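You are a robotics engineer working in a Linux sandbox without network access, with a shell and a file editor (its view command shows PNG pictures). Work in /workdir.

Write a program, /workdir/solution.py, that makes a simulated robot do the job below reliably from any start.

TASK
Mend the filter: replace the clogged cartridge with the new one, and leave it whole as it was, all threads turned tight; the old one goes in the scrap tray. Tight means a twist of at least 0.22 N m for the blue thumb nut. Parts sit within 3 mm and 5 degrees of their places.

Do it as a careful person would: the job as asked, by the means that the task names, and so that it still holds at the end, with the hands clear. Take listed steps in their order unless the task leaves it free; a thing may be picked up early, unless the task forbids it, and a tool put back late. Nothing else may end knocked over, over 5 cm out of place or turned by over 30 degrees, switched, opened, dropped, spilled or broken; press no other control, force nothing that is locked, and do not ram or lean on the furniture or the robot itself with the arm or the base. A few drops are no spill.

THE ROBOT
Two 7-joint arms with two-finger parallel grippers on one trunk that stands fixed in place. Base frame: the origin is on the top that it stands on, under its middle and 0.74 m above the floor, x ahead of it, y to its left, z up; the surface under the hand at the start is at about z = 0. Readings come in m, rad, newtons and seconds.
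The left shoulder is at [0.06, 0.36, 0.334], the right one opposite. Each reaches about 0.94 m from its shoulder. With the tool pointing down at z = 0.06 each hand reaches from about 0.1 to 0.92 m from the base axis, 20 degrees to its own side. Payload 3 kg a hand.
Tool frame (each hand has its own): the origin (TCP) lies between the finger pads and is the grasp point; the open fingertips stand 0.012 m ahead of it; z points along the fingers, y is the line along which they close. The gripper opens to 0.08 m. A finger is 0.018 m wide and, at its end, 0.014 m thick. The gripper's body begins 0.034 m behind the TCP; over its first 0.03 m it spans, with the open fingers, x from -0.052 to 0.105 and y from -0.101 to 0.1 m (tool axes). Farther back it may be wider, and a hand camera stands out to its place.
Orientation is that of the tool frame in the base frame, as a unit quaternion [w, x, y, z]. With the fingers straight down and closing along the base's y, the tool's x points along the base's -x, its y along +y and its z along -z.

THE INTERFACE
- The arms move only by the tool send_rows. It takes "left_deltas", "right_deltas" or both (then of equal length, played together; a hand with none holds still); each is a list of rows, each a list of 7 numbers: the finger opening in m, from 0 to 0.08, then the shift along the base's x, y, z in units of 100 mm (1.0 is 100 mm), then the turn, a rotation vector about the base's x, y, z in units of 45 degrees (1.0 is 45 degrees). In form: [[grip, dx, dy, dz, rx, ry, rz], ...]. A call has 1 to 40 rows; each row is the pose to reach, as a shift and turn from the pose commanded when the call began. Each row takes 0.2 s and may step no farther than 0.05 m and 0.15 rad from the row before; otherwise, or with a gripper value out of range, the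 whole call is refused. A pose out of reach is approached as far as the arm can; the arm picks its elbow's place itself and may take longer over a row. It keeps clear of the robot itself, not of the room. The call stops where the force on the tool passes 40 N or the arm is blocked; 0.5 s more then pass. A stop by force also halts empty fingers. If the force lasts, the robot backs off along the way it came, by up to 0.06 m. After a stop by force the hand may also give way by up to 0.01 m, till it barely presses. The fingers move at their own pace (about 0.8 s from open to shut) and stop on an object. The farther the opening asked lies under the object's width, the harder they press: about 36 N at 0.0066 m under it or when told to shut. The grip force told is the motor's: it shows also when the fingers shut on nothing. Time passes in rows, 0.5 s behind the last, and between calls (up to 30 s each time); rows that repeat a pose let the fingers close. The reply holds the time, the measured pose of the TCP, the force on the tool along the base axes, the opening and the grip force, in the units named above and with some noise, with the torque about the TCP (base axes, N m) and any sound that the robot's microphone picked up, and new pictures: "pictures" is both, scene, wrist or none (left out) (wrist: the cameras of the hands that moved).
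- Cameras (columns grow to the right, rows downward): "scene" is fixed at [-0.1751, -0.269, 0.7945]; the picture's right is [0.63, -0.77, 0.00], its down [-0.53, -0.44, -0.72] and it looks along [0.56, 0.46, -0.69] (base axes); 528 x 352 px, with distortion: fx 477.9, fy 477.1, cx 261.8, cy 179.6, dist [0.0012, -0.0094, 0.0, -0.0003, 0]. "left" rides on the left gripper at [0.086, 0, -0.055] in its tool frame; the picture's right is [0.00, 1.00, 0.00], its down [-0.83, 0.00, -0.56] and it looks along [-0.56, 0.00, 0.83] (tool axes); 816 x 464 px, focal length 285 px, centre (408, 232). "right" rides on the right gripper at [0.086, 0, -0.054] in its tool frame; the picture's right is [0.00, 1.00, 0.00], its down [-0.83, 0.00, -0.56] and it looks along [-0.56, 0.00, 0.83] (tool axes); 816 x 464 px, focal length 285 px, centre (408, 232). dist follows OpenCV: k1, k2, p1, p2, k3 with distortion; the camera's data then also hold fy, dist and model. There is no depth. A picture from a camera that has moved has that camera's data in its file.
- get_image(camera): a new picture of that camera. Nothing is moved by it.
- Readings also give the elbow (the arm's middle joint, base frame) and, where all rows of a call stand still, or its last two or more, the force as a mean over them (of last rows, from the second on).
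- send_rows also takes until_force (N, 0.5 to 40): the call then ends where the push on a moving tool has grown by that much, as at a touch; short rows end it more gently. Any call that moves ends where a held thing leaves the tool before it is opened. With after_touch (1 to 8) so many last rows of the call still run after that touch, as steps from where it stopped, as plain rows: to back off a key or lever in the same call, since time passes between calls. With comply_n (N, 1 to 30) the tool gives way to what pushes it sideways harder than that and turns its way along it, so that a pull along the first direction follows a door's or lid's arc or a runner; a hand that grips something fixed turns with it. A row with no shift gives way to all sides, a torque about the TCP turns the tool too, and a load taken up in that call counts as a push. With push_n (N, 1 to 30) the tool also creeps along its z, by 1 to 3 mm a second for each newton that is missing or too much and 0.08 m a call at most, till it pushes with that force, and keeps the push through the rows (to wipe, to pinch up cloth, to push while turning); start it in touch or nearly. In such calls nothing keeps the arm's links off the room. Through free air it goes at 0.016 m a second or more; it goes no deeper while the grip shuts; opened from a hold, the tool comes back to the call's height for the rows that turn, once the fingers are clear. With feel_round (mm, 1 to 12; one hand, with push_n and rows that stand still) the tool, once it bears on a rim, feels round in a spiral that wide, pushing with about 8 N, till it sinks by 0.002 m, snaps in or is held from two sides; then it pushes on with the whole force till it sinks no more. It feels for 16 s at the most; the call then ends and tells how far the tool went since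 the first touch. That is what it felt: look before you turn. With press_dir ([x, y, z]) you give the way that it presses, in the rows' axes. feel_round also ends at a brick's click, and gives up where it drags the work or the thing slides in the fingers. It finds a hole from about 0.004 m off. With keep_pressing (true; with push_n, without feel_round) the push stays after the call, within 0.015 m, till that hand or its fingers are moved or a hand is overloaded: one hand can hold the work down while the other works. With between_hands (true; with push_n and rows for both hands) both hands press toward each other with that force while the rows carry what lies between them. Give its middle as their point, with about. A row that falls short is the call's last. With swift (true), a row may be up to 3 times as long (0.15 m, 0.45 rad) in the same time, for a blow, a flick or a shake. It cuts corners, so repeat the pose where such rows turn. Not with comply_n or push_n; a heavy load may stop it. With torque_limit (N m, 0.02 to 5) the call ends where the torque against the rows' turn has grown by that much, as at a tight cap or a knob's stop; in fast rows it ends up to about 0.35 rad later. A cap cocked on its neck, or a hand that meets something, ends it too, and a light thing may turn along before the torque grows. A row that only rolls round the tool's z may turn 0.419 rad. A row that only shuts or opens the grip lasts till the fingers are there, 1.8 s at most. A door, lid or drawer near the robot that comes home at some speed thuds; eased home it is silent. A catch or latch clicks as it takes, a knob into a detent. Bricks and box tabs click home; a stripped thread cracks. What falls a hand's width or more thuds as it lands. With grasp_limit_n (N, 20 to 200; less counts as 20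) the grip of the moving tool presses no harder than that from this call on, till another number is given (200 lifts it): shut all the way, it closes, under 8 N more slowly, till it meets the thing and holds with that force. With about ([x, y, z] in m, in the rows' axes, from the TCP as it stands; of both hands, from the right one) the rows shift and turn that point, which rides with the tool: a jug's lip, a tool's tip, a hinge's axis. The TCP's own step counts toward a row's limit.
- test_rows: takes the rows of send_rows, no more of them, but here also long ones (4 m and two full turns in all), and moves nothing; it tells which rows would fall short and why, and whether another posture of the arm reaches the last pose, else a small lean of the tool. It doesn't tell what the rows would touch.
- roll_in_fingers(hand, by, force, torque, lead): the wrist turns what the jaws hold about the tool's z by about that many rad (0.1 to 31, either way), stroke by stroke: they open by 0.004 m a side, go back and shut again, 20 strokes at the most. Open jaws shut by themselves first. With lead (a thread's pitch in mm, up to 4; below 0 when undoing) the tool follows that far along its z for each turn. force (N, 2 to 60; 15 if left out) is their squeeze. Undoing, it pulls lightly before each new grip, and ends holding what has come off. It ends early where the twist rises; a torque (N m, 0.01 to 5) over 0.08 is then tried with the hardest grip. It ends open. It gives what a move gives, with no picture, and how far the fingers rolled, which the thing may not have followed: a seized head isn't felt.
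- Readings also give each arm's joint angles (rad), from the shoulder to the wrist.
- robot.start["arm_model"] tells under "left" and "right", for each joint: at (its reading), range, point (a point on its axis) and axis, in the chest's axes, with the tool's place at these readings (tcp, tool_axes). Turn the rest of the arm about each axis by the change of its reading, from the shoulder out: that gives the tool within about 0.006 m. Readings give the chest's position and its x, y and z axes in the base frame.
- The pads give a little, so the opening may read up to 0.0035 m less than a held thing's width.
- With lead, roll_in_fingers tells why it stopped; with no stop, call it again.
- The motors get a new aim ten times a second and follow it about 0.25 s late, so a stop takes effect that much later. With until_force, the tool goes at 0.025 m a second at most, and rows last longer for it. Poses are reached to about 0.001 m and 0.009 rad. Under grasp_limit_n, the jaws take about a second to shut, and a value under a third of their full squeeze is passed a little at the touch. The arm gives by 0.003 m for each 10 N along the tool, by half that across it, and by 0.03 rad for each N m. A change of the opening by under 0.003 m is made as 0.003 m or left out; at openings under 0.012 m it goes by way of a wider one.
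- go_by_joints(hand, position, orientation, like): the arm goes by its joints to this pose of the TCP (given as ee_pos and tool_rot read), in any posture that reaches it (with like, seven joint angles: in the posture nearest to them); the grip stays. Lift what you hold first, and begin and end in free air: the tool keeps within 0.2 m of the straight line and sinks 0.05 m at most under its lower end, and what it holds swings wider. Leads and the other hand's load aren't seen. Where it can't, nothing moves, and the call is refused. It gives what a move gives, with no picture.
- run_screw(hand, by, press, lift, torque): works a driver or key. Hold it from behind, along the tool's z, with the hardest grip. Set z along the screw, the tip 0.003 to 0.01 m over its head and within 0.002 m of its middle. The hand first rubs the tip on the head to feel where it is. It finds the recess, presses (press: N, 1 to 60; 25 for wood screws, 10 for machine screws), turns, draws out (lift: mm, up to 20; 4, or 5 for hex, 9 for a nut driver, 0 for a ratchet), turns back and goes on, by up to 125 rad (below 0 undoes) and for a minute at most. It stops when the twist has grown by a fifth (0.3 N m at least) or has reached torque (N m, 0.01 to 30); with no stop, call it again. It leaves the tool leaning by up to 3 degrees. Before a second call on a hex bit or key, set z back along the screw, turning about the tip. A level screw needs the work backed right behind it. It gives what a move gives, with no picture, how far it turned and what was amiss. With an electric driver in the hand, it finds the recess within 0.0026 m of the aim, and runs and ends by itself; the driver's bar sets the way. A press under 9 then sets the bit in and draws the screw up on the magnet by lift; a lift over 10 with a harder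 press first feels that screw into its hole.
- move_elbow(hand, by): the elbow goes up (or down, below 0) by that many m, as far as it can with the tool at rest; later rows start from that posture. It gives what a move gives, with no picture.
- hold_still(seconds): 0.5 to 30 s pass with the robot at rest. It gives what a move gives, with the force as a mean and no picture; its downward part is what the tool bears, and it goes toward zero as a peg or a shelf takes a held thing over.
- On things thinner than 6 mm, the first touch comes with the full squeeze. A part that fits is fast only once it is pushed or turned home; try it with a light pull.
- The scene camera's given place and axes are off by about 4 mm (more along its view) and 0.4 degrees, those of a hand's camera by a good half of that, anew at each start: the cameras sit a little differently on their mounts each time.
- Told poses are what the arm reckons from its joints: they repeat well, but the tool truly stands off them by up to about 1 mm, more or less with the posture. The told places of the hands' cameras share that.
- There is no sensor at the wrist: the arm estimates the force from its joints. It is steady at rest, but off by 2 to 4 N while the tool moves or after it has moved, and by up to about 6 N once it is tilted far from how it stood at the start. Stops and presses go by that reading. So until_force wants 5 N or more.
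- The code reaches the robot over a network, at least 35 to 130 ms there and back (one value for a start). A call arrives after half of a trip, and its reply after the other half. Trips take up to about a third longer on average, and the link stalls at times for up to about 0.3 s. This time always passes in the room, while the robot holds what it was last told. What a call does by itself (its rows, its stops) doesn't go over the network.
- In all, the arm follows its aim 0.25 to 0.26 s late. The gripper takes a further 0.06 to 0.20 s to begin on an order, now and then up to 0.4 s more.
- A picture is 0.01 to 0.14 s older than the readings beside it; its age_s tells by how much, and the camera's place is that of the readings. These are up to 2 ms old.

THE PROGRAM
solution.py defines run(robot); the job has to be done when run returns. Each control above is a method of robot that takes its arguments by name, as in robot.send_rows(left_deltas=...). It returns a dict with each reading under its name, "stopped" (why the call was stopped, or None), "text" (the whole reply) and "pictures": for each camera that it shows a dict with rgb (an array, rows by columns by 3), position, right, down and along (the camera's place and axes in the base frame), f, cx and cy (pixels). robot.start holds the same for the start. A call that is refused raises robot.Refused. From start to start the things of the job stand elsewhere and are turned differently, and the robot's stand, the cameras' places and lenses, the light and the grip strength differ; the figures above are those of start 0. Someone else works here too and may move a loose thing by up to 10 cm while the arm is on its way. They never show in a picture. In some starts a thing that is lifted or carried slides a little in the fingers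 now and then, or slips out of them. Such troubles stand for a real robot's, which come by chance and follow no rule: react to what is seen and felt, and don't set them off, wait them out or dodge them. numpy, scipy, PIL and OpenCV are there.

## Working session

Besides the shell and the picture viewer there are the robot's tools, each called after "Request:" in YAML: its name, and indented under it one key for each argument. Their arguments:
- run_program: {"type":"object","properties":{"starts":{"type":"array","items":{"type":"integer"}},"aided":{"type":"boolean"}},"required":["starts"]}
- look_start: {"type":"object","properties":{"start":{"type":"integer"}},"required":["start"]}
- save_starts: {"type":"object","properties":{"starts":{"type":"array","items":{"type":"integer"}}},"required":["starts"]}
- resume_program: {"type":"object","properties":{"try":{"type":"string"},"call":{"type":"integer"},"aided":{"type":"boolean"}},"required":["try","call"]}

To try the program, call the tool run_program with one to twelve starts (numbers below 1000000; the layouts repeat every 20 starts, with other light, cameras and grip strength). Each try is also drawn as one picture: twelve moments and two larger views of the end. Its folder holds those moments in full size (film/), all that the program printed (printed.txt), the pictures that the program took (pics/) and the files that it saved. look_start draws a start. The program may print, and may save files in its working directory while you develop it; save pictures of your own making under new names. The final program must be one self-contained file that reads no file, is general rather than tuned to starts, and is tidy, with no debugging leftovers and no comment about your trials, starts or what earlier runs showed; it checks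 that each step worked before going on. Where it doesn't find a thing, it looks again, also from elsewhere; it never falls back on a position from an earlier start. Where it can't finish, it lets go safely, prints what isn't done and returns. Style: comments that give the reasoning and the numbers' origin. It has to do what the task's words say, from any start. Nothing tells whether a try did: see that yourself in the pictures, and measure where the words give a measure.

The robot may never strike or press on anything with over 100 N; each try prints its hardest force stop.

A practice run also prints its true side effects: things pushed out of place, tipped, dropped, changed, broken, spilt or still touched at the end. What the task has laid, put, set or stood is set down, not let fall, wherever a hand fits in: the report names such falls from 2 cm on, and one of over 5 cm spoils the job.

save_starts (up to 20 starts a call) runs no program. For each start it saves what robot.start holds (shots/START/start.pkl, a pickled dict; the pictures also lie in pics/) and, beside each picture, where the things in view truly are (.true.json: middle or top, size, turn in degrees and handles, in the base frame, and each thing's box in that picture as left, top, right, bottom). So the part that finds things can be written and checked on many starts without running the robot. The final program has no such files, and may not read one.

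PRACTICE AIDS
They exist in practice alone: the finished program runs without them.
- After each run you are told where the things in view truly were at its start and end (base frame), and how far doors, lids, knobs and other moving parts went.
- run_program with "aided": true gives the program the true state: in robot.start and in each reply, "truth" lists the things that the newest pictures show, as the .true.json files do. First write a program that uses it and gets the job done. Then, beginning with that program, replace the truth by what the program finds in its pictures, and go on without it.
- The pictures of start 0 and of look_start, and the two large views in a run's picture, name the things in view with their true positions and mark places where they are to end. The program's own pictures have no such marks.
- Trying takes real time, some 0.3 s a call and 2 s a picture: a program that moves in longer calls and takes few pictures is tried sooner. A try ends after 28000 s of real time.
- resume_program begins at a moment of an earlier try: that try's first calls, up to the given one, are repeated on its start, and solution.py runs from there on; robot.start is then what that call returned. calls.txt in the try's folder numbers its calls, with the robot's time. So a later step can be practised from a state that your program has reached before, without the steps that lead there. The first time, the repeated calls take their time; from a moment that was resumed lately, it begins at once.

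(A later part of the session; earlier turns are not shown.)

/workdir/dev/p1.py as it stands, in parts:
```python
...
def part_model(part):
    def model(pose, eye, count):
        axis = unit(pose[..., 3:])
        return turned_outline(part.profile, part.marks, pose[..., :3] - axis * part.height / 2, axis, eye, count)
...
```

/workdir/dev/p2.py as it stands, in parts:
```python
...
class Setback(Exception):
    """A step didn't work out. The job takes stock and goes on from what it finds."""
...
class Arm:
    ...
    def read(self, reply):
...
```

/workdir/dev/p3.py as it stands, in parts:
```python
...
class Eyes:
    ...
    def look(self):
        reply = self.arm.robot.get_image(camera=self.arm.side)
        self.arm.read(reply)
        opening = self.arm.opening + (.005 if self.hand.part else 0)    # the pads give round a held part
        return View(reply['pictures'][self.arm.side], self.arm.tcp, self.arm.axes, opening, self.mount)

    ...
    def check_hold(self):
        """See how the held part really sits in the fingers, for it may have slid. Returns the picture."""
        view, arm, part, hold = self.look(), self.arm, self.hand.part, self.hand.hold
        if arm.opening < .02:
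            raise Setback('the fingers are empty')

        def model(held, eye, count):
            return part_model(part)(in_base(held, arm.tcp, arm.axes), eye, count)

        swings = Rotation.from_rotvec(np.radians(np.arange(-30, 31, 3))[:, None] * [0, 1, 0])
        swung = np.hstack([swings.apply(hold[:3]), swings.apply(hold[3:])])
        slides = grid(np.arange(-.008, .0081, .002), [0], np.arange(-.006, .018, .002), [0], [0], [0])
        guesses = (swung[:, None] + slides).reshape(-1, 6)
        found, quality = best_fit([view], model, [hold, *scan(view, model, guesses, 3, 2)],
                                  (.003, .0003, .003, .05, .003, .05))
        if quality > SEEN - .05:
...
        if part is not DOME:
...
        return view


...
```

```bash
            if end_shift(part, found, hold) < .0015:    # both are good to about 0.5 mm: use their mean
                found = (found + hold) / 2
            self.hand.hold = np.r_[found[:3], unit(found[3:])]
        if part is not DOME:
            view.hide(hull(part, self.hand.pose()))
        return view


# ---------------------------------------------------------------- handling
class Hand:
    """The right hand, and the part that it holds."""

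    def __init__(self, robot):
        self.arm = Arm(robot, 'right')
        self.part = self.hold = None

    def pose(self):
        return in_base(self.hold, self.arm.tcp, self.arm.axes)

    def foot_height(self):
        return hull(self.part, self.pose())[:, 2].min()

    def clear_height(self, axes):
        """The TCP's height at which the hand and its load pass 0.015 m over the rod."""
        points = hand_corners(OPEN)
        if self.part:
            points = np.vstack([points, hull(self.part, self.hold)])
        return ROD_TOP + .015 - (points @ axes[2]).min()

    def travel(self, plan):
        """Go up, and across to above the plan's place."""
        arm = self.arm
        yaws, tilts, sways = np.transpose([tool_angles(arm.aim_axes), tool_angles(plan.axes)])
        legs = [plan]
        if np.hypot(tilts, sways).max() > .3 and abs(yaws[1] - yaws[0]) > .8:
            # A tilted hand would sweep a wide circle: turn it upright, half way and well within reach.
            out = (arm.aim + plan.tcp) / 2 - SHOULDER
            middle = SHOULDER + out * np.clip(np.hypot(*out[:2]), .4, .62) / np.hypot(*out[:2])
            legs = [Plan(middle, tool_axes(yaw)) for yaw in yaws] + legs
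        height = max(self.clear_height(axes) for axes in [arm.aim_axes] + [leg.axes for leg in legs])
        if arm.aim[2] < height - .005:
            arm.rise(height, step=.02)
        if not self.part:
            arm.grip = OPEN
        for leg in legs:
            arm.go(np.r_[leg.tcp[:2], max(height, plan.tcp[2])], leg.axes, rest=int(leg is plan))

    def carrying(self, middle, axis, yaw):
        """The plan that brings the held part's middle and axis there, with the tool at about that yaw."""
        axes = tool_axes(yaw, np.arctan2(self.hold[3], -self.hold[5]))
        swing = np.cross(axes @ self.hold[3:], axis)
        axes = Rotation.from_rotvec(swing).as_matrix() @ axes
        return Plan(middle - axes @ self.hold[:3], axes)

    def let_go(self):
        """Open the fingers round the part and draw them up from it. Returns the part's pose."""
        part, pose = self.part, self.pose()
        self.part = self.hold = None
        self.arm.jaws(gape(part))
        self.arm.rise(self.arm.aim[2] + .03, step=.01)
        return pose


# ---------------------------------------------------------------- the job
WHOLE = [NEW, PLATE, DOME, NUT]
THREAD_START = .163            # the nut's foot, where it lies loose on the rod's thread
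STROKE = np.radians(300)       # of the wrist's 328 degrees
STROKE_RISE = .00104           # an M8 thread's pitch of 1.25 mm, over one stroke
TIGHT = .45                    # N m: twice what is asked, as the reading is rough; the head turns at 0.7
MOST_STEPS = 45                # the job takes 14 steps when nothing goes wrong


class Job:
    def __init__(self, robot):
        self.robot, self.bench, self.hand = robot, Bench(), Hand(robot)
        self.arm, self.eyes = self.hand.arm, Eyes(self.hand, self.bench)
        self.sound = 0           # how many parts of WHOLE have been seen to sit right
        self.missing = {NEW: None}    # parts to look for, each with the place where it was last
        self.doubt = False       # whether things may have moved since they were seen

    # ------------------------------------------------------------ the order of the work
    def run(self):
        self.make_room()
        for _ in range(MOST_STEPS):
            try:
                if self.step():
                    return True
            except Setback as why:
                print(f'Setback: {why}.')
                self.doubt = True
        return False

    def step(self):
        """Do the one thing that the state of the work calls for. Returns True when all is done."""
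        bench, stack = self.bench, self.bench.stack
        if bench.tray is None:
            self.eyes.survey()
        elif self.doubt:
            self.take_stock()
        elif self.missing:
            self.find_missing()
        elif stack == WHOLE[:self.sound + 1] and len(stack) > self.sound and self.finish(stack[-1]):
            self.sound += 1
        elif len(stack) > self.sound:
            self.take_off(stack[-1])
        elif not bench.in_tray(OLD):
            self.scrap()
        elif self.sound < len(WHOLE):
            self.put_on(WHOLE[self.sound])
        else:
            self.look_over(OLD)
            return bench.in_tray(OLD)
        return False

    def make_room(self):
        """Both hands come down from under the shelf; the left one waits beside the board."""
        left = Arm(self.robot, 'left')
        try:
            for arm in (left, self.arm):
                arm.rise(.32)
            for place in ((.44, .36, .32), (.36, .68, .32)):
                left.go(np.array(place))
        except Setback as why:
            print(f'Setback: {why}.')

    def take_stock(self):
        """After a setback: free the hand, then see again where everything is."""
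        hand, arm, bench = self.hand, self.arm, self.bench
        if hand.part and arm.opening < .02:
            self.missing[hand.part] = hand.pose()
            hand.part = hand.hold = None
        if hand.part:
            self.set_down()
        if arm.grip < .02:
            arm.jaws(max(arm.opening + .012, .03))
        self.eyes.find_head(self.eyes.look_at(bench.head, .26))
        self.eyes.find_tray(self.eyes.look_at(bench.tray, .26))
        for part in [part for part in bench.poses if part not in bench.stack]:
            self.look_over(part)
        self.doubt = False

    def look_over(self, part):
        """Check that a loose part is where it was; else it counts as missing."""
        last = self.bench.poses.pop(part)
        pose = track(part, [self.eyes.look_at(last)], last)
        if pose is None:
            self.missing[part] = last
        else:
            self.bench.poses[part] = pose

    def find_missing(self):
        for part, last in list(self.missing.items()):
            self.eyes.search(part, last)
            if part in self.bench.poses:
                del self.missing[part]
        if self.missing:
            raise Lost(' and the '.join(part.name for part in self.missing))

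    # ------------------------------------------------------------ picking up and setting down
    def choose_grasp(self, part, *uses):
        """The best grip that serves the first use that any grip serves. A use judges a hold."""
        options = grasps(self.bench, part, self.bench.obstacles([part]))
        for use in uses:
            unfit = set()
            for plan, hold in options:
                kind = tuple(hold.round(2))    # many grips differ only by a turn about the part's axis
                if kind not in unfit and use(hold):
                    return plan, use
                unfit.add(kind)
        return None, None

    def pick(self, part, plan):
        """Grip a part and lift it, checking on the way down that it is still there."""
        hand, arm, bench, eyes = self.hand, self.arm, self.bench, self.eyes
        pose = track(part, [eyes.look_at(bench.poses[part], yaw=tool_angles(plan.axes)[0])], bench.poses[part])
        if pose is None or end_shift(part, pose, bench.poses[part]) > .005:
            raise Setback(f'the {part.name} is no longer where it was')
        tcp = plan.tcp + (pose[:3] - bench.poses[part][:3]) * [1, 1, 0]
        pose[2] = bench.poses[part][2]
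        bench.poses[part] = pose
        hand.travel(Plan(tcp, plan.axes))
        arm.jaws(gape(part))
        for height, least in ((.04, SEEN), (0, .2)):    # from very near, the dome's outline is faint
            arm.lower(tcp + height * UP)
            found = track(part, [eyes.look()], pose, least)
            if found is None or np.hypot(*(found - pose)[:2]) > .003:
                raise Setback(f'the {part.name} is no longer where it was')
        arm.jaws(0.)
        if abs(arm.opening - 2 * part.radius + .002) > .0045:    # the pads give by up to 3.5 mm
            raise Setback(f'the fingers did not close round the {part.name}')
        self.lift(part, pose)

    def lift(self, part, pose):
        hand, arm, bench = self.hand, self.arm, self.bench
        hold = in_tool(pose, arm.tcp, arm.axes) * [1, 0, 1, 1, 0, 1]    # the fingers centre and square it
        if part not in (DOME, NUT) and hold[5] > 0:
            hold[3:] *= -1
        hand.part, hand.hold = part, np.r_[hold[:3], unit(hold[3:])]
        del bench.poses[part]
        if part in bench.stack:
            bench.stack.remove(part)
        arm.rise(arm.aim[2] + .01, step=.004)
        arm.rise(hand.clear_height(arm.aim_axes), step=.02)

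    def set_down(self, into_tray=False, keep_clear=()):
        """Set the held part down, upright if the hold allows it, and let go only at the touch."""
        hand, arm, bench, part = self.hand, self.arm, self.bench, self.hand.part
        if arm.aim[2] < hand.clear_height(arm.aim_axes) - .005:
            arm.rise(hand.clear_height(arm.aim_axes), step=.01)
        choices = [(into_tray, lying, keep) for keep in (keep_clear, ()) for lying in (False, True)]
        for _ in range(3):
            plans = (placement(bench, part, hand.hold, *choice) for choice in choices + [(False,) * 2, (False, True)])
            plan = next((plan for plan in plans if plan), None)
            if plan is None:
                raise Setback(f'there is no room for the {part.name}')
            hand.travel(plan)
            before = hand.hold
            self.eyes.check_hold()
            if end_shift(part, hand.hold, before) < .004:
                break
        level = bench.level(in_base(hand.hold, *plan)[:2])
        tcp = plan.tcp + UP * (level - hull(part, in_base(hand.hold, *plan))[:, 2].min())
        arm.lower(tcp + .01 * UP)
        if not arm.move(tcp - .008 * UP, step=.002, until_force=6) or abs(hand.foot_height() - level) > .005:
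            raise Setback(f'the {part.name} did not come to rest where it should')
        pose = hand.let_go()
        axis = np.round(pose[3:]) if abs(pose[5]) > .9 else unit(pose[3:] * [1, 1, 0])
        bench.poses[part] = np.r_[pose[:2], level + (part.height / 2 if axis[2] else part.radius), axis]
        self.look_over(part)

    def bring_within_grip(self, part):
        """A part can't be gripped as it is needed: stand it up, lay it elsewhere or clear round it."""
        bench = self.bench
        plan, _ = self.choose_grasp(part, lambda hold: placement(bench.without(part), part, hold),
                                    lambda hold: placement(bench.without(part), part, hold, lying=True))
        if plan:
            self.pick(part, plan)
            return self.set_down()
        for other in [other for other in bench.poses if other is not part and other not in bench.stack]:
            freed = grasps(bench, part, bench.obstacles([part, other]))
            plan, _ = self.choose_grasp(other, lambda hold: placement(bench.without(other), other, hold))
            if freed and plan:
                self.pick(other, plan)
                return self.set_down(keep_clear=[footprint(freed[0][0])])
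        raise Lost(part.name)

    # ------------------------------------------------------------ taking the filter apart
    def take_off(self, part):
        """Take the top part off the rod and stand it on the board."""
        if part is OLD:
            return self.scrap()
        keep_clear = []
        if part is NUT:
            self.unscrew()
        else:
            plan, _ = self.choose_grasp(part, fits_over_rod)
            if plan is None:
                raise Lost(part.name)
            self.pick(part, plan)
        if part is DOME and self.sound == 0:    # the tall dome must leave the hand room for the flat plate
            spot = placement(self.bench, PLATE, np.r_[0, 0, PLATE.height / 2 + PLATE.grip, -UP])
            keep_clear = [footprint(spot)] if spot else []
        self.set_down(keep_clear=keep_clear)

    def scrap(self):
        bench = self.bench
        self.eyes.find_tray(self.eyes.look_at(bench.tray, .26))
        plan, _ = self.choose_grasp(OLD, lambda hold: placement(bench.without(OLD), OLD, hold, True),
                                    lambda hold: placement(bench.without(OLD), OLD, hold, True, True))
        if plan is None:
            return self.bring_within_grip(OLD)
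        self.pick(OLD, plan)
        self.set_down(into_tray=True)

    def reach_nut(self, wrist):
        """Bring the open fingers round the nut on the rod, with the wrist at that angle. Returns its pose."""
        arm, bench, eyes = self.arm, self.bench, self.eyes
        view = eyes.look_at(bench.head, .215, bearing(bench.head) - wrist)
        eyes.find_head(view)
        pose = eyes.on_rod(NUT, view)
        if pose is None:
            bench.stack.remove(NUT)
            self.missing[NUT] = bench.poses.pop(NUT)
            raise Setback('the thumb nut is not on the rod')
        pose[:2] = bench.head[:2]
        tcp = pose[:3] + (NUT.height / 2 + NUT.grip) * UP
        arm.roll(arm.wrist - wrist)
        arm.go(np.r_[tcp[:2], arm.aim[2]])
        arm.jaws(.05)
        arm.lower(tcp)
        arm.settle(tcp, tool_axes(tool_angles(arm.axes)[0]))
        if track(NUT, [eyes.look()], pose) is None:
            raise Setback('the thumb nut is no longer where it was')
        return pose

    def unscrew(self):
        """Undo the nut stroke by stroke, following its thread, and lift it off once it is free."""
        arm = self.arm
        pose = self.reach_nut(WRIST_STOPS[1] - .28)
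        below_tcp = arm.tcp[2] - pose[2]
        for _ in range(12):
            arm.jaws(0.)
            arm.roll(STROKE, STROKE_RISE)
            if arm.aim[2] - below_tcp - NUT.height / 2 > THREAD_START - .0007:
                # A pull of 3 mm takes 10 N while the thread still holds.
                arm.rise(arm.aim[2] + .003, rest=1)
                if arm.force[2] > -5:
                    return self.lift(NUT, np.r_[arm.tcp - below_tcp * UP, UP])
                arm.rise(arm.aim[2] - .003)
            arm.jaws(.046)
            arm.roll(-STROKE)
        raise Setback('the thumb nut does not come off')

    # ------------------------------------------------------------ building it up again
    def put_on(self, part):
        hand, arm, bench = self.hand, self.arm, self.bench
        plan, _ = self.choose_grasp(part, fits_over_rod)
        if plan is None:
            return self.bring_within_grip(part)
        self.pick(part, plan)
        for _ in range(2):
            if self.thread_on(part):
                bench.stack.append(part)
                bench.poses[part] = np.r_[hand.let_go()[:3], UP]
                return
        raise Setback(f'the {part.name} does not go down the rod')

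    def thread_on(self, part):
        """Lower the held part over the rod. Returns whether it got all the way down."""
        hand, arm, bench = self.hand, self.arm, self.bench
        yaws = bearing(bench.head) + np.radians([-45, 0, 45, 90, 135, 180, -90])

        def over_rod(foot, yaw, shift=np.zeros(3), lean=np.zeros(3)):
            axis = unit(UP + lean)
            return hand.carrying(np.r_[bench.head[:2], foot] + shift + axis * part.height / 2, axis, yaw)

        def usable(yaw):
            plan = over_rod(part.seat, yaw)
            return bench.room(plan.tcp[None], plan.axes[None], gape(part), bench.obstacles(bench.stack + [None]))[0] > 0

        yaw = next((yaw for yaw in yaws if usable(yaw)), yaws[0])
        hand.travel(over_rod(ROD_TOP + .015, yaw))
        place, quality = refine([self.eyes.check_hold()], self.eyes.head_as_seen(), bench.head, (.002, .002, .02))
        if quality < SEEN or not fits_over_rod(hand.hold):
            raise Setback(f'the filter has moved, or the {part.name} has turned in the fingers')
        bench.move_head(place)
        # The tight places: the rod's tip for the flat parts, the last 25 mm for the long ones.
        long = part.height > .05
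        near = part.seat + .028 if long else ROD_TOP + .004
        seat = THREAD_START if part is NUT else part.seat
        arm.go(*over_rod(ROD_TOP + .008, yaw), step=.005)
        arm.lower(over_rod(near, yaw).tcp)
        arm.settle(*over_rod(near, yaw))
        return self.peck(part, seat) if long else self.feel(seat)

    def sink(self, seat):
        """Go down gently to the touch. Returns how far the held part's foot is still above its seat."""
        gap = self.hand.foot_height() - seat
        self.arm.move(self.arm.aim - (gap + .004) * UP, step=.0015, until_force=6)
        return self.hand.foot_height() - seat

    def feel(self, seat):
        """A flat part finds the rod's tip, and the step under its thread, by feeling round."""
        for _ in range(4):
            if self.sink(seat) < .0015:
                return True
            self.arm.send(np.zeros((3, 3)), np.zeros((3, 3)), push_n=6, feel_round=3, press_dir=[0, 0, -1])
        return self.sink(seat) < .0015

    def peck(self, part, seat):
        """A long part would swing in the fingers if it were rubbed round. It is lifted off
        where it catches, and tried again a little to the side."""
        hand, arm = self.hand, self.arm
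        rings = [radius * plan_axes(np.arange(count) * 2 * np.pi / count + radius * 1e3)[0]
                 for radius, count in ((.0011, 6), (.0022, 9))]
        gap = self.sink(seat)
        for _ in range(3):    # the dome can catch at the rod's tip, the cup's rim and the rod's step
            if gap < .0015:
                return True
            caught, start = gap, Plan(arm.aim + .002 * UP, arm.aim_axes)
            # At the cup's rim the dome's top is on the rod already: only its foot may go sideways.
            at_rim = part is DOME and .004 < gap < .012
            top = in_base(hand.hold, *start)[:3] + part.height / 2 * UP
            for shift in np.vstack(rings):
                swing = Rotation.from_rotvec(np.cross(shift, UP) / part.height * at_rim).as_matrix()
                tcp = top + swing @ (start.tcp - top) if at_rim else start.tcp + shift
                arm.go(arm.aim + .002 * UP)
                arm.go(tcp, swing @ start.axes)
                gap = self.sink(seat)
                if gap < caught - .0015 or gap < .0015:
                    break
            else:
                break
        return gap < .0035    # so near its seat, the look that follows decides

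    def finish(self, part):
        """Make sure that the part on top of the rod sits right; the nut is screwed tight first."""
        bench, eyes = self.bench, self.eyes
        if part is NUT:
            self.screw_down()
        view = eyes.look_at(bench.head, .215)
        eyes.find_head(view)
        pose = eyes.on_rod(part, view)
        if pose is None:
            bench.stack.remove(part)
            self.missing[part] = bench.poses.pop(part)
            raise Setback(f'the {part.name} is not on the rod')
        bench.poses[part] = pose
        high = pose[2] - part.height / 2 - part.seat
        if high > .002:
            print(f'The {part.name} sits {high * 1000:.1f} mm too high; it comes off again.')
            self.sound -= part is NUT    # the dome under it is in doubt too
        return high <= .002

    def screw_down(self):
        arm = self.arm
        pose = self.reach_nut(WRIST_STOPS[0] + .3)
        foot = pose[2] - NUT.height / 2
        for _ in range(14):
            arm.jaws(0.)
            # The torque stop comes late in fast strokes, so the last 2 mm are turned at half speed.
            rise = -STROKE_RISE if foot > NUT.seat - .0005 else 0.
            if arm.roll(-STROKE, rise, pace=.41 if foot > NUT.seat + .0028 else .2, torque_limit=.3):
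                break
            foot += rise
            arm.jaws(.046)
            arm.roll(STROKE)
        else:
            raise Setback('the thumb nut does not draw tight')
        # Then in small steps, each read at rest: from the arm's estimate of the torque, and from
        # how far it lags behind its aim, which is 0.03 rad for each N m.
        arm.jaws(.046)
        arm.roll(arm.wrist + 1.)
        arm.jaws(0.)
        last = 0
        for _ in range(30):
            arm.roll(-np.radians(4))
            lag = Rotation.from_matrix(arm.axes @ arm.aim_axes.T).as_rotvec()[2]
            twist = (lag / .03 + arm.torque[2]) / 2
            if min(twist, last) > TIGHT or twist > .65:
                arm.jaws(.046)
                return print(f'The thumb nut is tight, at about {twist:.2f} N m.')
            last = twist
        raise Setback('the thumb nut does not draw tight')

    def leave(self):
        """End with empty hands, clear of the work."""
        if self.hand.part and self.arm.opening > .02:
            self.set_down()
        self.hand.part = None
        if self.arm.grip < .02:
            self.arm.jaws(self.arm.opening + .012)
        self.arm.rise(max(self.arm.aim[2], .3), step=.02)


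class Lost(Exception):
    """A part can't be found or reached."""


def fits_over_rod(hold):
    """Whether a part that is held so can go on the rod with the tool tilted by 31 degrees at the most."""
    return abs(upright_tilt(hold)) < np.radians(31)


def run(robot):
    job = Job(robot)
    try:
        done = job.run()
    except Lost as what:
        print(f'The {what} cannot be found or reached.')
        done = False
    try:
        job.leave()
    except Setback as why:
        print(f'The hand could not get clear: {why}.')
    if done:
        print('The filter is mended, and the clogged cartridge is in the tray.')
    else:
        undone = [f'fitting the {part.name}' for part in WHOLE[job.sound:]]
        undone += [] if job.bench.in_tray(OLD) else ['scrapping the clogged cartridge']
        print('Not done:', ', '.join(undone))
E
python - <<'E'
s=open('/workdir/dev/p2.py').read()
s=s.replace('''    def level(self, xy):''','''    def without(self, part):
        """The bench as it will be once that part is lifted."""
        other = copy(self)
        other.poses = {p: pose for p, pose in self.poses.items() if p is not part}
        other.stack = [p for p in self.stack if p is not part]
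        return other

    def level(self, xy):''')
s=s.replace('''    def obstacles(self, without=()):
        """Points on all that the hand has to miss. A part's grip height keeps it off the rod under it."""
        at_rod = any(part in self.stack for part in without)
''','''    def obstacles(self, without=(), at_rod=False):
        """Points on all that the hand has to miss. At the rod, a part's grip height keeps it off that."""
        at_rod = at_rod or any(part in self.stack for part in without)
''')
open('/workdir/dev/p2.py','w').write(s)
s=open('/workdir/dev/p3.py').read()
s=s.replace("bench.obstacles(bench.stack + [None])","bench.obstacles(at_rod=True)")
open('/workdir/dev/p3.py','w').write(s)
s=open('/workdir/dev/p1.py').read()
s=s.replace("from collections import namedtuple\n","from collections import namedtuple\nfrom copy import copy\n")
open('/workdir/dev/p1.py','w').write(s)
E
cat > dev/wrap2.py <<'E'


# ---- development wrapper (never part of the final file) ----
import pickle as _pk, time as _tm, traceback as _tb, sys as _sys, builtins as _b
_run = run
_T0 = _tm.time()
DEV = {'truth': {}, 'n': 0, 'state': {}, 'log': None, 'calls': 0, 'job': None}
_SHORT = {'blue thumb nut': 'nut', 'filter dome': 'dome', 'pressure plate': 'plate', 'clogged cartridge': 'old', 'new cartridge': 'new', 'filter head': 'head', 'scrap tray': 'tray', 'filter board': 'board'}
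def LOG(*a):
    if DEV['log'] is None: DEV['log'] = open('log.txt', 'w')
    _b.print(*a, file=DEV['log'], flush=True)
def print(*a):
    LOG('PRINT', *a); _b.print(f"#{DEV['calls']}", *a)
def _who(depth):
    fr = _sys._getframe(depth); who = []
    while fr and fr.f_code.co_name not in ('run', 'step'):
        who.append(fr.f_code.co_name); fr = fr.f_back
    return who
_refine = refine
def refine(views, model, guess, spread, *a, **k):
    x, q = _refine(views, model, guess, spread, *a, **k); w = _who(2)
    if w and w[0] not in ('<listcomp>', 'best_fit', 'candidates'):
        LOG(f"      fit {'<'.join(w[:3])} q={q:.2f} x={np.round(x[:3] * 1000, 1).tolist()} {np.round(x[3:], 3).tolist()} d={np.round((x - guess)[:3] * 1000, 1).tolist()}")
    return x, q
_best = best_fit
def best_fit(views, model, guesses, spread):
    x, q = _best(views, model, guesses, spread)
    if x is not None: LOG(f"      best {'<'.join(_who(2)[:3])} q={q:.2f} x={np.round(x[:3] * 1000, 1).tolist()} {np.round(x[3:], 3).tolist()} d={np.round((x - guesses[0])[:3] * 1000, 1).tolist()}")
    return x, q
_init = Job.__init__
def _init2(self, robot): _init(self, robot); DEV['job'] = self
Job.__init__ = _init2
def _snapshot():
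    j = DEV['job']
    if j is None: return None
    b = j.bench
    return dict(board=b.board, tray=b.tray, head=b.head, stack=[p.name for p in b.stack], poses={p.name: v.copy() for p, v in b.poses.items()}, mount=j.eyes.mount, held=j.hand.part and j.hand.part.name, hold=j.hand.hold, sound=j.sound, missing={p.name: v for p, v in j.missing.items()}, grip=j.arm.grip)
class _Spy:
    def __init__(s, robot):
        s.r = robot; s.start = robot.start; s.Refused = robot.Refused; s.told = {}
        s.eat(robot.start)
    def eat(s, r):
        DEV['state'].update({k: v for k, v in r.items() if k not in ('pictures', 'arm_model', 'truth')})
        out = []
        for t in r.get('truth', []) or []:
            n = _SHORT.get(t['name'])
            if n and 'centre' in t:
                DEV['truth'][n] = t
                o = s.told.get(n)
                if o is not None and (np.abs(np.array(o['centre']) - t['centre']).max() > .0015 or abs(o['tilt'] - t['tilt']) > 1.5 or (n in ('head', 'tray') and abs(o['yaw'] - t['yaw']) > 1.5)):
                    out.append(f"{n}={t['centre']} tilt {t['tilt']} yaw {t['yaw']}"); s.told[n] = t
                elif o is None: s.told[n] = t
        return out
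    def __getattr__(s, name):
        f = getattr(s.r, name)
        def call(**kw):
            who = [w for w in _who(2) if w not in ('send', 'move', 'look')]
            try: r = f(**kw)
            except s.Refused as e:
                print('   REFUSED', name, e); raise
            DEV['calls'] += 1
            ch = s.eat(r); S = DEV['state']
            if name == 'get_image':
                DEV['n'] += 1; cam = kw['camera']
                _pk.dump({'pic': r['pictures'][cam], 'r': dict(S), 'truth': dict(DEV['truth']), 'cam': cam, 'call': DEV['calls'], 'job': _snapshot()}, open(f"shot_{DEV['n']:03d}_{'-'.join(who[:3])}.pkl", 'wb'))
                LOG(f"  #{DEV['calls']} shot {DEV['n']} {'<'.join(who[:4])}", *(['||'] + ch if ch else []))
                return r
            h = 'left' if 'left_deltas' in kw or kw.get('hand') == 'left' else 'right'
            ex = [l.split('; the commanded')[0] for l in r['text'].split('\n') if not l.startswith(('left_', 'right_', 'chest', 't:', 'stops so far', 'left joints', 'right joints'))]
            q = S[h + '_joint angles']
            LOG(f"  #{DEV['calls']} t={S['t']:.0f}/{_tm.time() - _T0:.0f} {h[0]} {'<'.join(who[:4])} p={np.round(np.array(S[h + '_ee_pos']) * 1000, 1).tolist()} F={[float(f) for f in S[h + '_contact_force']]} Tz={S[h + '_torque'][2]} w={S[h + '_gripper_width']} q4={q[3]:.2f} q7={q[6]:.2f}", *ex, *(['||'] + ch if ch else []))
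            return r
        return call
def run(robot):
    try: _run(_Spy(robot))
    except Exception: print('CRASH', _tb.format_exc()[-900:])
    _b.print(f"t={DEV['state']['t']:.0f} real={_tm.time() - _T0:.0f} calls={DEV['calls']}")
E
cat dev/p1.py dev/p2.py dev/p3.py dev/wrap2.py > solution.py; python -m pyflakes solution.py 2>/dev/null; python -c "import solution"; df -h /workdir | tail -1; du -sh runs
```

```text
/dev/vda        252G  2.6G   79G   4% /
1.1G	runs
```

Request:
run_program:
  starts: [6,2]
  aided: true

```text
start 6: the program ran to its end; ended at 10 s after 6 calls; force stops 0; side effects: none; picture: runs/012_start6/film.png
truly, at the start (base frame, m): filter head middle [0.392, 0.002, 0.092], turned -84.0 degrees; new cartridge middle [0.403, -0.266, 0.048], turned -70.0 degrees; pressure plate middle [0.392, 0.002, 0.143], turned -84.0 degrees; filter dome middle [0.392, 0.002, 0.108], turned -84.0 degrees; blue thumb nut middle [0.392, 0.002, 0.164], turned -84.0 degrees; clogged cartridge middle [0.392, 0.002, 0.098], turned -84.0 degrees; scrap tray top [0.35, 0.213, 0.013], turned 92.0 degrees; filter leaflet middle [0.624, -0.252, 0.133], turned -90.0 degrees; scrap tray middle [0.35, 0.213, 0.024], turned -88.0 degrees; filter board middle [0.359, -0.012, 0.005], turned -88.0 degrees
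truly, at the end (base frame, m): filter head middle [0.392, 0.002, 0.092], turned -84.0 degrees; new cartridge middle [0.403, -0.266, 0.048], turned -70.0 degrees; pressure plate middle [0.392, 0.002, 0.143], turned -84.0 degrees; filter dome middle [0.392, 0.002, 0.108], turned -84.0 degrees; blue thumb nut middle [0.392, 0.002, 0.164], turned -84.0 degrees; clogged cartridge middle [0.392, 0.002, 0.098], turned -84.0 degrees; scrap tray top [0.35, 0.213, 0.013], turned 92.0 degrees; folded orange t-shirt middle [0.351, 0.64, 0.031], turned -89.0 degrees; folded orange t-shirt middle [0.361, 0.644, 0.01], turned -91.0 degrees; scrap tray middle [0.35, 0.213, 0.024], turned -88.0 degrees; filter board middle [0.359, -0.012, 0.005], turned -88.0 degrees; peg tin middle [0.606, 0.75, 0.028], turned 90.0 degrees; teal peg middle [0.607, 0.655, 0.008], turned -96.0 degrees; black peg middle [0.607, 0.59, 0.008], turned -82.0 degrees
#6 CRASH Traceback (most recent call last):
  File "solution.py", line 1364, in run
    try: _run(_Spy(robot))
         ~~~~^^^^^^^^^^^^^
  File "solution.py", line 1276, in run
    done = job.run()
  File "solution.py", line 894, in run
    if self.step():
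       ~~~~~~~~~^^
  File "solution.py", line 905, in step
    self.eyes.survey()
    ~~~~~~~~~~~~~~~~^^
  File "solution.py", line 666, in survey
    view = self.look()
  File "solution.py", line 632, in look
    self.arm.read(reply)
    ~~~~~~~~~~~~~^^^^^^^
  File "solution.py", line 379, in read
    self.tcp = value('ee_pos')
               ~~~~~^^^^^^^^^^
  File "solution.py", line 377, in value
    return np.array(reply[f'{self.side}_{name}'], float)
                    ~~~~~^^^^^^^^^^^^^^^^^^^^^^^
KeyError: 'right_ee_pos'

t=10 real=8 calls=6

start 2: the program ran to its end; ended at 10 s after 6 calls; force stops 0; side effects: none; picture: runs/012_start2/film.png
truly, at the start (base frame, m): filter head middle [0.333, -0.076, 0.092], turned -103.0 degrees; new cartridge middle [0.354, -0.244, 0.048], turned -145.0 degrees; pressure plate middle [0.333, -0.076, 0.143], turned -103.0 degrees; filter dome middle [0.333, -0.076, 0.108], turned -103.0 degrees; blue thumb nut middle [0.333, -0.076, 0.164], turned -103.0 degrees; clogged cartridge middle [0.333, -0.076, 0.098], turned -103.0 degrees; scrap tray top [0.356, 0.22, 0.013], turned 93.0 degrees; scrap tray middle [0.356, 0.22, 0.024], turned -87.0 degrees; filter board middle [0.367, -0.004, 0.005], turned -87.0 degrees
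truly, at the end (base frame, m): filter head middle [0.333, -0.076, 0.092], turned -103.0 degrees; new cartridge middle [0.354, -0.244, 0.048], turned -145.0 degrees; pressure plate middle [0.333, -0.076, 0.143], turned -103.0 degrees; filter dome middle [0.333, -0.076, 0.108], turned -103.0 degrees; blue thumb nut middle [0.333, -0.076, 0.164], turned -103.0 degrees; clogged cartridge middle [0.333, -0.076, 0.098], turned -103.0 degrees; scrap tray top [0.356, 0.22, 0.013], turned 93.0 degrees; folded orange t-shirt middle [0.351, 0.64, 0.031], turned -89.0 degrees; folded orange t-shirt middle [0.361, 0.644, 0.01], turned -91.0 degrees; scrap tray middle [0.356, 0.22, 0.024], turned -87.0 degrees; filter board middle [0.367, -0.004, 0.005], turned -87.0 degrees; peg tin middle [0.606, 0.75, 0.028], turned 90.0 degrees; teal peg middle [0.607, 0.655, 0.008], turned -96.0 degrees; black peg middle [0.607, 0.59, 0.008], turned -82.0 degrees
#6 CRASH Traceback (most recent call last):
  File "solution.py", line 1364, in run
    try: _run(_Spy(robot))
         ~~~~^^^^^^^^^^^^^
  File "solution.py", line 1276, in run
    done = job.run()
  File "solution.py", line 894, in run
    if self.step():
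       ~~~~~~~~~^^
  File "solution.py", line 905, in step
    self.eyes.survey()
    ~~~~~~~~~~~~~~~~^^
  File "solution.py", line 666, in survey
    view = self.look()
  File "solution.py", line 632, in look
    self.arm.read(reply)
    ~~~~~~~~~~~~~^^^^^^^
  File "solution.py", line 379, in read
    self.tcp = value('ee_pos')
               ~~~~~^^^^^^^^^^
  File "solution.py", line 377, in value
    return np.array(reply[f'{self.side}_{name}'], float)
                    ~~~~~^^^^^^^^^^^^^^^^^^^^^^^
KeyError: 'right_ee_pos'

t=10 real=8 calls=6
```

```bash
cd /workdir; python - <<'E'
s=open('dev/p3.py').read()
s=s.replace("        self.arm.read(reply)\n        opening =","        opening =")
s=s.replace("""        if arm.opening < .02:
            raise Setback('the fingers are empty')

        def model""","""
        def model""")
open('dev/p3.py','w').write(s)
E
cat > dev/mk.sh <<'E'
cat dev/p1.py dev/p2.py dev/p3.py dev/wrap2.py $@ > solution.py; python -c "import solution"
E
sh dev/mk.sh; wc -l dev/p?.py
```

```text
  291 dev/p1.py
  312 dev/p2.py
  683 dev/p3.py
 1286 total
```

Request:
run_program:
  starts: [6]
  aided: true

```text
start 6: the program ran to its end; ended at 510 s after 296 calls; force stops 0; side effects: none; picture: runs/013_start6/film.png
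truly, at the start (base frame, m): filter head middle [0.392, 0.002, 0.092], turned -84.0 degrees; new cartridge middle [0.403, -0.266, 0.048], turned -70.0 degrees; pressure plate middle [0.392, 0.002, 0.143], turned -84.0 degrees; filter dome middle [0.392, 0.002, 0.108], turned -84.0 degrees; blue thumb nut middle [0.392, 0.002, 0.164], turned -84.0 degrees; clogged cartridge middle [0.392, 0.002, 0.098], turned -84.0 degrees; scrap tray top [0.35, 0.213, 0.013], turned 92.0 degrees; filter leaflet middle [0.624, -0.252, 0.133], turned -90.0 degrees; scrap tray middle [0.35, 0.213, 0.024], turned -88.0 degrees; filter board middle [0.359, -0.012, 0.005], turned -88.0 degrees
truly, at the end (base frame, m): filter head middle [0.393, 0.003, 0.092], turned -84.0 degrees; new cartridge middle [0.394, 0.003, 0.098], turned -127.0 degrees; pressure plate middle [0.394, 0.003, 0.143], turned -81.0 degrees; filter dome middle [0.394, 0.003, 0.107], turned -82.0 degrees; blue thumb nut middle [0.393, 0.003, 0.164], turned -102.0 degrees; clogged cartridge middle [0.346, 0.211, 0.052], turned -84.0 degrees; scrap tray top [0.351, 0.214, 0.013], turned 92.0 degrees; scrap tray middle [0.351, 0.214, 0.024], turned -88.0 degrees; folded orange t-shirt middle [0.351, 0.64, 0.031], turned -89.0 degrees; folded orange t-shirt middle [0.361, 0.644, 0.01], turned -91.0 degrees; filter board middle [0.36, -0.011, 0.005], turned -88.0 degrees; peg tin middle [0.606, 0.75, 0.028], turned 90.0 degrees; teal peg middle [0.607, 0.655, 0.008], turned -96.0 degrees; black peg middle [0.607, 0.59, 0.008], turned -82.0 degrees
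#290 The thumb nut is tight, at about 0.58 N m.
#296 The filter is mended, and the clogged cartridge is in the tray.
t=510 real=747 calls=296
```

```bash
cd /workdir; grep -v -E "roll<(unscrew|screw_down)|jaws<(unscrew|screw_down)| shot |go<travel|rise<travel" runs/013_start6/log.txt | sed -E 's/ q4=[0-9.]+//; s/stopped in row ([0-9]+) \(right hand\): the force on the tool changed by as much as was asked/TOUCH\1/; s/ Tz=[-0-9.]+//; s/ t=[0-9]+\/[0-9]+ r//' | cut -c1-175 | sed -n '1,22p;95,175p'
```

```text
  #1 t=1/1 l go<rise<make_room p=[461.0, 150.9, 319.8] F=[1.2, 1.9, 1.1] w=0.08 q7=0.44
  #2 go<rise<make_room p=[629.1, -223.3, 320.3] F=[1.4, 1.6, 0.9] w=0.08 q7=0.25
  #3 t=4/2 l go<make_room p=[440.0, 360.3, 320.0] F=[0.2, 1.7, 0.0] w=0.08 q7=0.05
  #4 t=6/4 l go<make_room p=[359.8, 680.4, 319.8] F=[-1.4, 2.1, 0.5] w=0.08 q7=-0.62
  #5 go<survey p=[299.8, 90.0, 330.1] F=[0.5, 0.6, 0.9] w=0.08 q7=1.02
      best survey q=0.57 x=[361.1, -13.6, 38.8] [] d=[1.1, -3.6, 3.8]
      best find_flat<find_head<survey q=0.40 x=[395.0, 2.7, 80.5] [] d=[-0.0, -0.3, -50.4]
      fit calibrate<survey q=0.53 x=[392.9, 2.7, 99.4] [-0.001, -0.001, 0.001, 0.002, 0.002, 0.002] d=[-2.1, -0.0, 18.9]
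      fit <genexpr><calibrate<survey q=0.53 x=[392.9, 2.7, 99.4] [] d=[0.0, -0.0, 0.0]
      fit <genexpr><calibrate<survey q=0.54 x=[392.9, 2.7, 99.4] [] d=[-0.0, 0.0, 0.0]
      fit <genexpr><calibrate<survey q=0.51 x=[392.9, 2.7, 99.4] [] d=[0.0, -0.0, -0.0]
      fit <genexpr><calibrate<survey q=0.54 x=[392.9, 2.7, 99.4] [] d=[-0.0, -0.0, -0.0]
      fit <genexpr><calibrate<survey q=0.52 x=[392.9, 2.7, 99.4] [] d=[0.0, 0.0, -0.0]
      fit survey q=0.74 x=[360.3, -10.7, 38.0] [] d=[-0.8, 2.9, -0.8]
      best find_flat<find_tray<survey q=0.80 x=[351.3, 211.8, 44.5] [] d=[-1.7, -1.2, 44.5]
      fit confirm<search<find_missing q=0.69 x=[404.5, -265.7, 48.2] [0.003, -0.002, 1.0] d=[0.9, -0.8, -1.5]
      fit confirm<search<find_missing q=0.69 x=[404.5, -265.7, 48.2] [-0.003, 0.002, -1.0] d=[0.9, -0.8, -1.5]
      fit find_flat<find_head<reach_nut q=0.53 x=[392.8, 2.6, 98.9] [] d=[-0.1, -0.1, -0.4]
      best on_rod<reach_nut<unscrew q=0.67 x=[392.8, 2.4, 164.2] [0.0, -0.0, 1.0] d=[0.0, -0.2, 0.2]
  #26 roll<reach_nut<unscrew<take_off p=[392.7, 2.3, 214.9] F=[0.1, -1.6, 0.6] w=0.08 q7=1.80
  #27 go<reach_nut<unscrew<take_off p=[392.7, 2.3, 214.9] F=[0.1, -1.6, 0.6] w=0.08 q7=1.80
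  #28 jaws<reach_nut<unscrew<take_off p=[392.7, 2.3, 214.9] F=[0.1, -1.6, 0.6] w=0.05 q7=1.80
  #154 go<rise<lift<pick p=[403.8, -265.8, 271.3] F=[-0.1, 0.0, 1.1] w=0.0395 q7=-1.08 || new=[0.404, -0.266, 0.228] tilt 0 yaw -70.0
      best check_hold<thread_on<put_on q=0.45 x=[-0.8, 0.4, 43.5] [-0.014, -0.0, -1.0] d=[-0.6, 0.4, 0.2]
      fit thread_on<put_on q=0.81 x=[393.0, 3.1, 98.9] [] d=[0.2, 0.5, -0.1]
  #157 go<thread_on<put_on p=[391.9, 2.7, 264.5] F=[0.4, 0.0, 0.6] w=0.0395 q7=0.38 || new=[0.392, 0.003, 0.221] tilt 0 yaw -127.0
  #158 go<lower<thread_on<put_on p=[392.0, 3.0, 169.1] F=[0.4, 0.1, 1.1] w=0.0395 q7=0.33 || new=[0.392, 0.003, 0.126] tilt 0 yaw -127.0
  #159 sink<peck<thread_on<put_on p=[392.2, 3.0, 141.4] F=[-0.9, 0.1, 1.2] w=0.0395 q7=0.28 TOUCH22 || new=[0.392, 0.003, 0.098] tilt 0 yaw -127.0
  #160 jaws<let_go<put_on p=[392.2, 3.0, 141.3] F=[-0.6, -0.1, 0.6] w=0.0634 q7=0.28
  #161 go<rise<let_go<put_on p=[392.0, 2.8, 171.1] F=[0.7, 0.0, -0.5] w=0.0634 q7=0.34
      fit find_flat<find_head<finish q=0.65 x=[392.8, 3.2, 96.9] [] d=[-0.2, 0.0, -2.0]
      best on_rod<finish q=0.73 x=[392.1, 3.5, 99.3] [-0.0, 0.0, 1.0] d=[-0.7, 0.3, 1.3]
      fit track<pick<put_on q=0.91 x=[280.5, -109.9, 15.6] [-0.0, -0.0, 1.0] d=[-0.1, -0.2, 0.2]
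  #168 jaws<pick<put_on p=[279.9, -110.2, 201.3] F=[-0.1, -0.3, 1.1] w=0.0601 q7=0.27
  #169 go<lower<pick<put_on p=[280.5, -110.1, 63.6] F=[-0.3, 0.9, 0.8] w=0.0601 q7=0.13
      fit track<pick<put_on q=0.79 x=[280.1, -109.6, 15.8] [-0.0, -0.0, 1.0] d=[-0.4, 0.3, 0.5]
  #171 go<lower<pick<put_on p=[279.9, -110.0, 22.7] F=[0.7, 0.1, 1.5] w=0.0601 q7=-0.14
      fit track<pick<put_on q=0.61 x=[280.0, -109.5, 15.9] [-0.0, -0.0, 1.0] d=[-0.5, 0.4, 0.5]
  #173 jaws<pick<put_on p=[279.8, -109.9, 22.8] F=[0.7, 0.1, 1.5] w=0.0367 q7=-0.14
  #174 go<rise<lift<pick p=[280.4, -110.5, 32.6] F=[0.5, -0.3, -0.2] w=0.0367 q7=-0.08 || plate=[0.28, -0.11, 0.025] tilt 0 yaw -84.0
  #175 go<rise<lift<pick p=[279.8, -110.3, 202.3] F=[0.9, 0.4, 0.5] w=0.0367 q7=0.29 || plate=[0.28, -0.11, 0.194] tilt 0 yaw -84.0
      best check_hold<thread_on<put_on q=0.67 x=[-1.2, 0.1, 8.0] [-0.003, -0.0, -1.0] d=[-0.5, 0.1, 0.5]
      fit thread_on<put_on q=0.65 x=[392.7, 2.9, 99.2] [] d=[-0.1, -0.2, 2.3]
  #178 go<thread_on<put_on p=[391.8, 2.9, 195.7] F=[0.2, -0.3, 0.5] w=0.0367 q7=0.46 || plate=[0.392, 0.003, 0.188] tilt 0 yaw -81.0
  #179 go<lower<thread_on<put_on p=[391.6, 2.3, 192.0] F=[0.4, -0.6, 1.0] w=0.0367 q7=0.45 || plate=[0.391, 0.002, 0.184] tilt 0 yaw -81.0
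  #180 go<settle<thread_on<put_on p=[391.4, 2.5, 192.0] F=[0.3, -0.6, 1.0] w=0.0367 q7=0.45
  #181 go<settle<thread_on<put_on p=[391.9, 3.4, 190.7] F=[0.2, -0.8, 1.7] w=0.0367 q7=0.45
  #182 sink<feel<thread_on<put_on p=[392.2, 3.2, 167.8] F=[0.0, -0.4, 1.5] w=0.0367 q7=0.40 TOUCH18 || plate=[0.392, 0.003, 0.16] tilt 0 yaw -81.0
  #183 feel<thread_on<put_on p=[392.6, 2.9, 150.9] F=[0.6, 0.5, 2.0] w=0.0367 q7=0.36 the right tool went since the first touch: [0.0004, -0.0006, -0.0169] stopped in row 3 (r
  #184 sink<feel<thread_on<put_on p=[392.6, 3.1, 150.9] F=[0.3, 0.4, 2.0] w=0.0367 q7=0.35 TOUCH2
  #185 jaws<let_go<put_on p=[392.6, 3.1, 150.9] F=[0.3, 0.5, 1.7] w=0.0598 q7=0.35
  #186 go<rise<let_go<put_on p=[392.5, 2.7, 180.8] F=[0.5, -0.2, -0.4] w=0.0598 q7=0.42
      fit find_flat<find_head<finish q=0.57 x=[392.9, 3.1, 99.8] [] d=[0.2, 0.1, 0.6]
      best on_rod<finish q=0.58 x=[393.4, 3.4, 143.0] [-0.0, -0.0, 1.0] d=[0.4, 0.3, -1.0]
      fit track<pick<put_on q=0.48 x=[401.5, -152.9, 56.9] [-0.0, -0.0, 1.0] d=[-0.3, 0.1, -0.4]
  #193 jaws<pick<put_on p=[401.8, -153.1, 201.2] F=[0.8, -0.4, 1.1] w=0.0798 q7=0.14
  #194 go<lower<pick<put_on p=[401.4, -153.3, 136.1] F=[0.4, 0.0, 1.9] w=0.0798 q7=0.30
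      fit track<pick<put_on q=0.56 x=[401.2, -152.9, 57.9] [-0.0, -0.0, 1.0] d=[-0.2, -0.1, 0.6]
  #196 go<lower<pick<put_on p=[401.7, -152.6, 95.9] F=[0.6, 0.7, 2.2] w=0.0798 q7=0.16
      fit track<pick<put_on q=0.52 x=[401.0, -152.9, 58.2] [-0.0, -0.0, 1.0] d=[-0.4, -0.1, 0.9]
  #198 jaws<pick<put_on p=[401.2, -152.8, 95.8] F=[0.2, 0.3, 1.9] w=0.0573 q7=0.16
  #199 go<rise<lift<pick p=[401.0, -153.4, 105.6] F=[0.5, -0.8, -1.0] w=0.0573 q7=0.23 || dome=[0.4, -0.153, 0.067] tilt 0 yaw -84.0
  #200 go<rise<lift<pick p=[400.9, -153.5, 276.2] F=[0.8, -0.3, 0.0] w=0.0573 q7=0.96 || dome=[0.4, -0.153, 0.238] tilt 0 yaw -84.0
      best check_hold<thread_on<put_on q=0.44 x=[0.4, 0.3, 37.4] [-0.001, 0.002, -0.999] d=[0.6, 0.3, -1.1]
      fit thread_on<put_on q=0.57 x=[392.8, 3.2, 99.0] [] d=[-0.2, 0.1, -0.9]
  #203 go<thread_on<put_on p=[392.4, 2.8, 268.2] F=[0.7, 0.0, 0.4] w=0.0573 q7=0.92 || dome=[0.392, 0.003, 0.23] tilt 0 yaw -82.0
  #204 go<lower<thread_on<put_on p=[392.6, 2.7, 173.4] F=[-0.3, 0.2, 1.2] w=0.0573 q7=0.62 || dome=[0.392, 0.003, 0.135] tilt 0 yaw -82.0
  #205 go<settle<thread_on<put_on p=[392.7, 2.7, 173.2] F=[-0.4, -0.5, 0.7] w=0.0573 q7=0.62
  #206 go<settle<thread_on<put_on p=[393.4, 3.6, 173.8] F=[0.2, -0.8, -0.2] w=0.0573 q7=0.63
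  #207 sink<peck<thread_on<put_on p=[392.9, 3.2, 148.4] F=[0.5, -1.7, 2.1] w=0.0573 q7=0.54 TOUCH19 || dome=[0.392, 0.003, 0.111] tilt 0 yaw -82.0
  #208 go<peck<thread_on<put_on p=[392.8, 3.2, 150.4] F=[1.2, -1.2, -0.2] w=0.0573 q7=0.55
  #209 go<peck<thread_on<put_on p=[393.2, 3.2, 149.9] F=[0.0, -3.5, 0.1] w=0.0573 q7=0.54
  #210 sink<peck<thread_on<put_on p=[393.2, 3.4, 148.4] F=[-2.2, -5.0, 2.8] w=0.0573 q7=0.54 TOUCH3
  #211 go<peck<thread_on<put_on p=[393.6, 3.1, 149.6] F=[0.4, -4.5, -0.7] w=0.0573 q7=0.54
  #212 go<peck<thread_on<put_on p=[392.9, 3.3, 150.3] F=[3.4, -3.3, -1.0] w=0.0573 q7=0.54
  #213 sink<peck<thread_on<put_on p=[393.0, 3.3, 148.6] F=[1.2, -0.9, 1.7] w=0.0573 q7=0.54 TOUCH4
  #214 go<peck<thread_on<put_on p=[393.1, 3.4, 149.5] F=[1.4, -4.0, -0.4] w=0.0573 q7=0.54
  #215 go<peck<thread_on<put_on p=[392.8, 3.2, 150.0] F=[2.7, -2.5, 0.2] w=0.0573 q7=0.54
  #216 sink<peck<thread_on<put_on p=[392.6, 3.3, 148.5] F=[0.9, -0.7, 1.8] w=0.0573 q7=0.54 TOUCH4
  #217 go<peck<thread_on<put_on p=[392.1, 2.9, 150.3] F=[2.7, -2.0, -0.5] w=0.0573 q7=0.54
  #218 go<peck<thread_on<put_on p=[393.0, 2.4, 150.1] F=[0.6, 0.3, 0.0] w=0.0573 q7=0.54
  #219 sink<peck<thread_on<put_on p=[393.2, 2.1, 145.9] F=[0.7, 0.2, 1.9] w=0.0573 q7=0.52 TOUCH6 || dome=[0.392, 0.002, 0.108] tilt 0 yaw -82.0
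  #220 jaws<let_go<put_on p=[392.4, 2.5, 145.5] F=[0.6, 0.0, 1.1] w=0.08 q7=0.52
  #221 go<rise<let_go<put_on p=[392.3, 2.5, 175.8] F=[0.6, -0.2, -0.3] w=0.08 q7=0.62
      fit find_flat<find_head<finish q=0.53 x=[393.0, 2.5, 97.3] [] d=[0.3, -0.7, -1.7]
      best on_rod<finish q=0.46 x=[393.0, 2.3, 107.9] [-0.0, 0.0, 1.0] d=[-0.0, -0.2, 1.4]
      fit track<pick<put_on q=0.71 x=[276.2, -1.8, 17.1] [-0.0, -0.0, 1.0] d=[-0.3, 0.0, 0.0]
  #228 jaws<pick<put_on p=[276.5, -2.3, 200.9] F=[0.8, -0.2, 1.5] w=0.058 q7=1.27
  #229 go<lower<pick<put_on p=[276.7, -1.4, 62.3] F=[-0.2, -0.2, 1.5] w=0.058 q7=0.57
      fit track<pick<put_on q=0.77 x=[275.9, -2.0, 18.0] [-0.0, 0.0, 1.0] d=[-0.3, -0.2, 0.9]
  #231 go<lower<pick<put_on p=[276.4, -1.2, 23.4] F=[0.0, -0.1, 1.8] w=0.058 q7=0.32
      fit track<pick<put_on q=0.64 x=[275.4, -2.0, 18.2] [-0.0, -0.0, 1.0] d=[-0.7, -0.2, 1.1]
  #233 jaws<pick<put_on p=[276.4, -1.3, 23.1] F=[0.1, -0.1, 1.9] w=0.0351 q7=0.32
  #234 go<rise<lift<pick p=[276.6, -1.1, 32.7] F=[0.3, -1.3, 0.2] w=0.0351 q7=0.35 || nut=[0.276, -0.001, 0.027] tilt 0 yaw -88.0
  #235 go<rise<lift<pick p=[276.5, -1.6, 203.2] F=[0.1, -0.1, -0.4] w=0.0351 q7=0.68 || nut=[0.276, -0.002, 0.197] tilt 0 yaw -88.0
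      best check_hold<thread_on<put_on q=0.69 x=[-0.1, 0.2, 5.7] [-0.015, 0.0, -1.0] d=[-0.3, 0.2, -0.3]
      fit thread_on<put_on q=0.50 x=[392.8, 2.7, 97.0] [] d=[-0.2, 0.3, -0.3]
  #238 go<thread_on<put_on p=[392.8, 3.3, 195.4] F=[0.2, 0.1, 1.0] w=0.0351 q7=0.93 || nut=[0.392, 0.003, 0.189] tilt 0 yaw -85.0
  #239 go<lower<thread_on<put_on p=[392.6, 3.6, 191.3] F=[-0.1, 0.0, 0.8] w=0.0351 q7=0.95 || nut=[0.392, 0.004, 0.185] tilt 0 yaw -85.0
  #240 go<settle<thread_on<put_on p=[393.7, 1.8, 192.1] F=[0.7, 0.3, 0.2] w=0.0351 q7=0.94 || nut=[0.393, 0.002, 0.186] tilt 1 yaw -85.0
  #241 go<settle<thread_on<put_on p=[392.8, 2.6, 192.0] F=[-0.3, -0.1, 0.5] w=0.0351 q7=0.94
  #242 sink<feel<thread_on<put_on p=[392.6, 2.5, 177.4] F=[-0.1, -0.7, 1.9] w=0.0351 q7=1.00 TOUCH11 || nut=[0.392, 0.002, 0.171] tilt 0 yaw -85.0
  #243 jaws<let_go<put_on p=[392.6, 2.5, 177.4] F=[0.2, -0.2, 1.5] w=0.0582 q7=1.00
```

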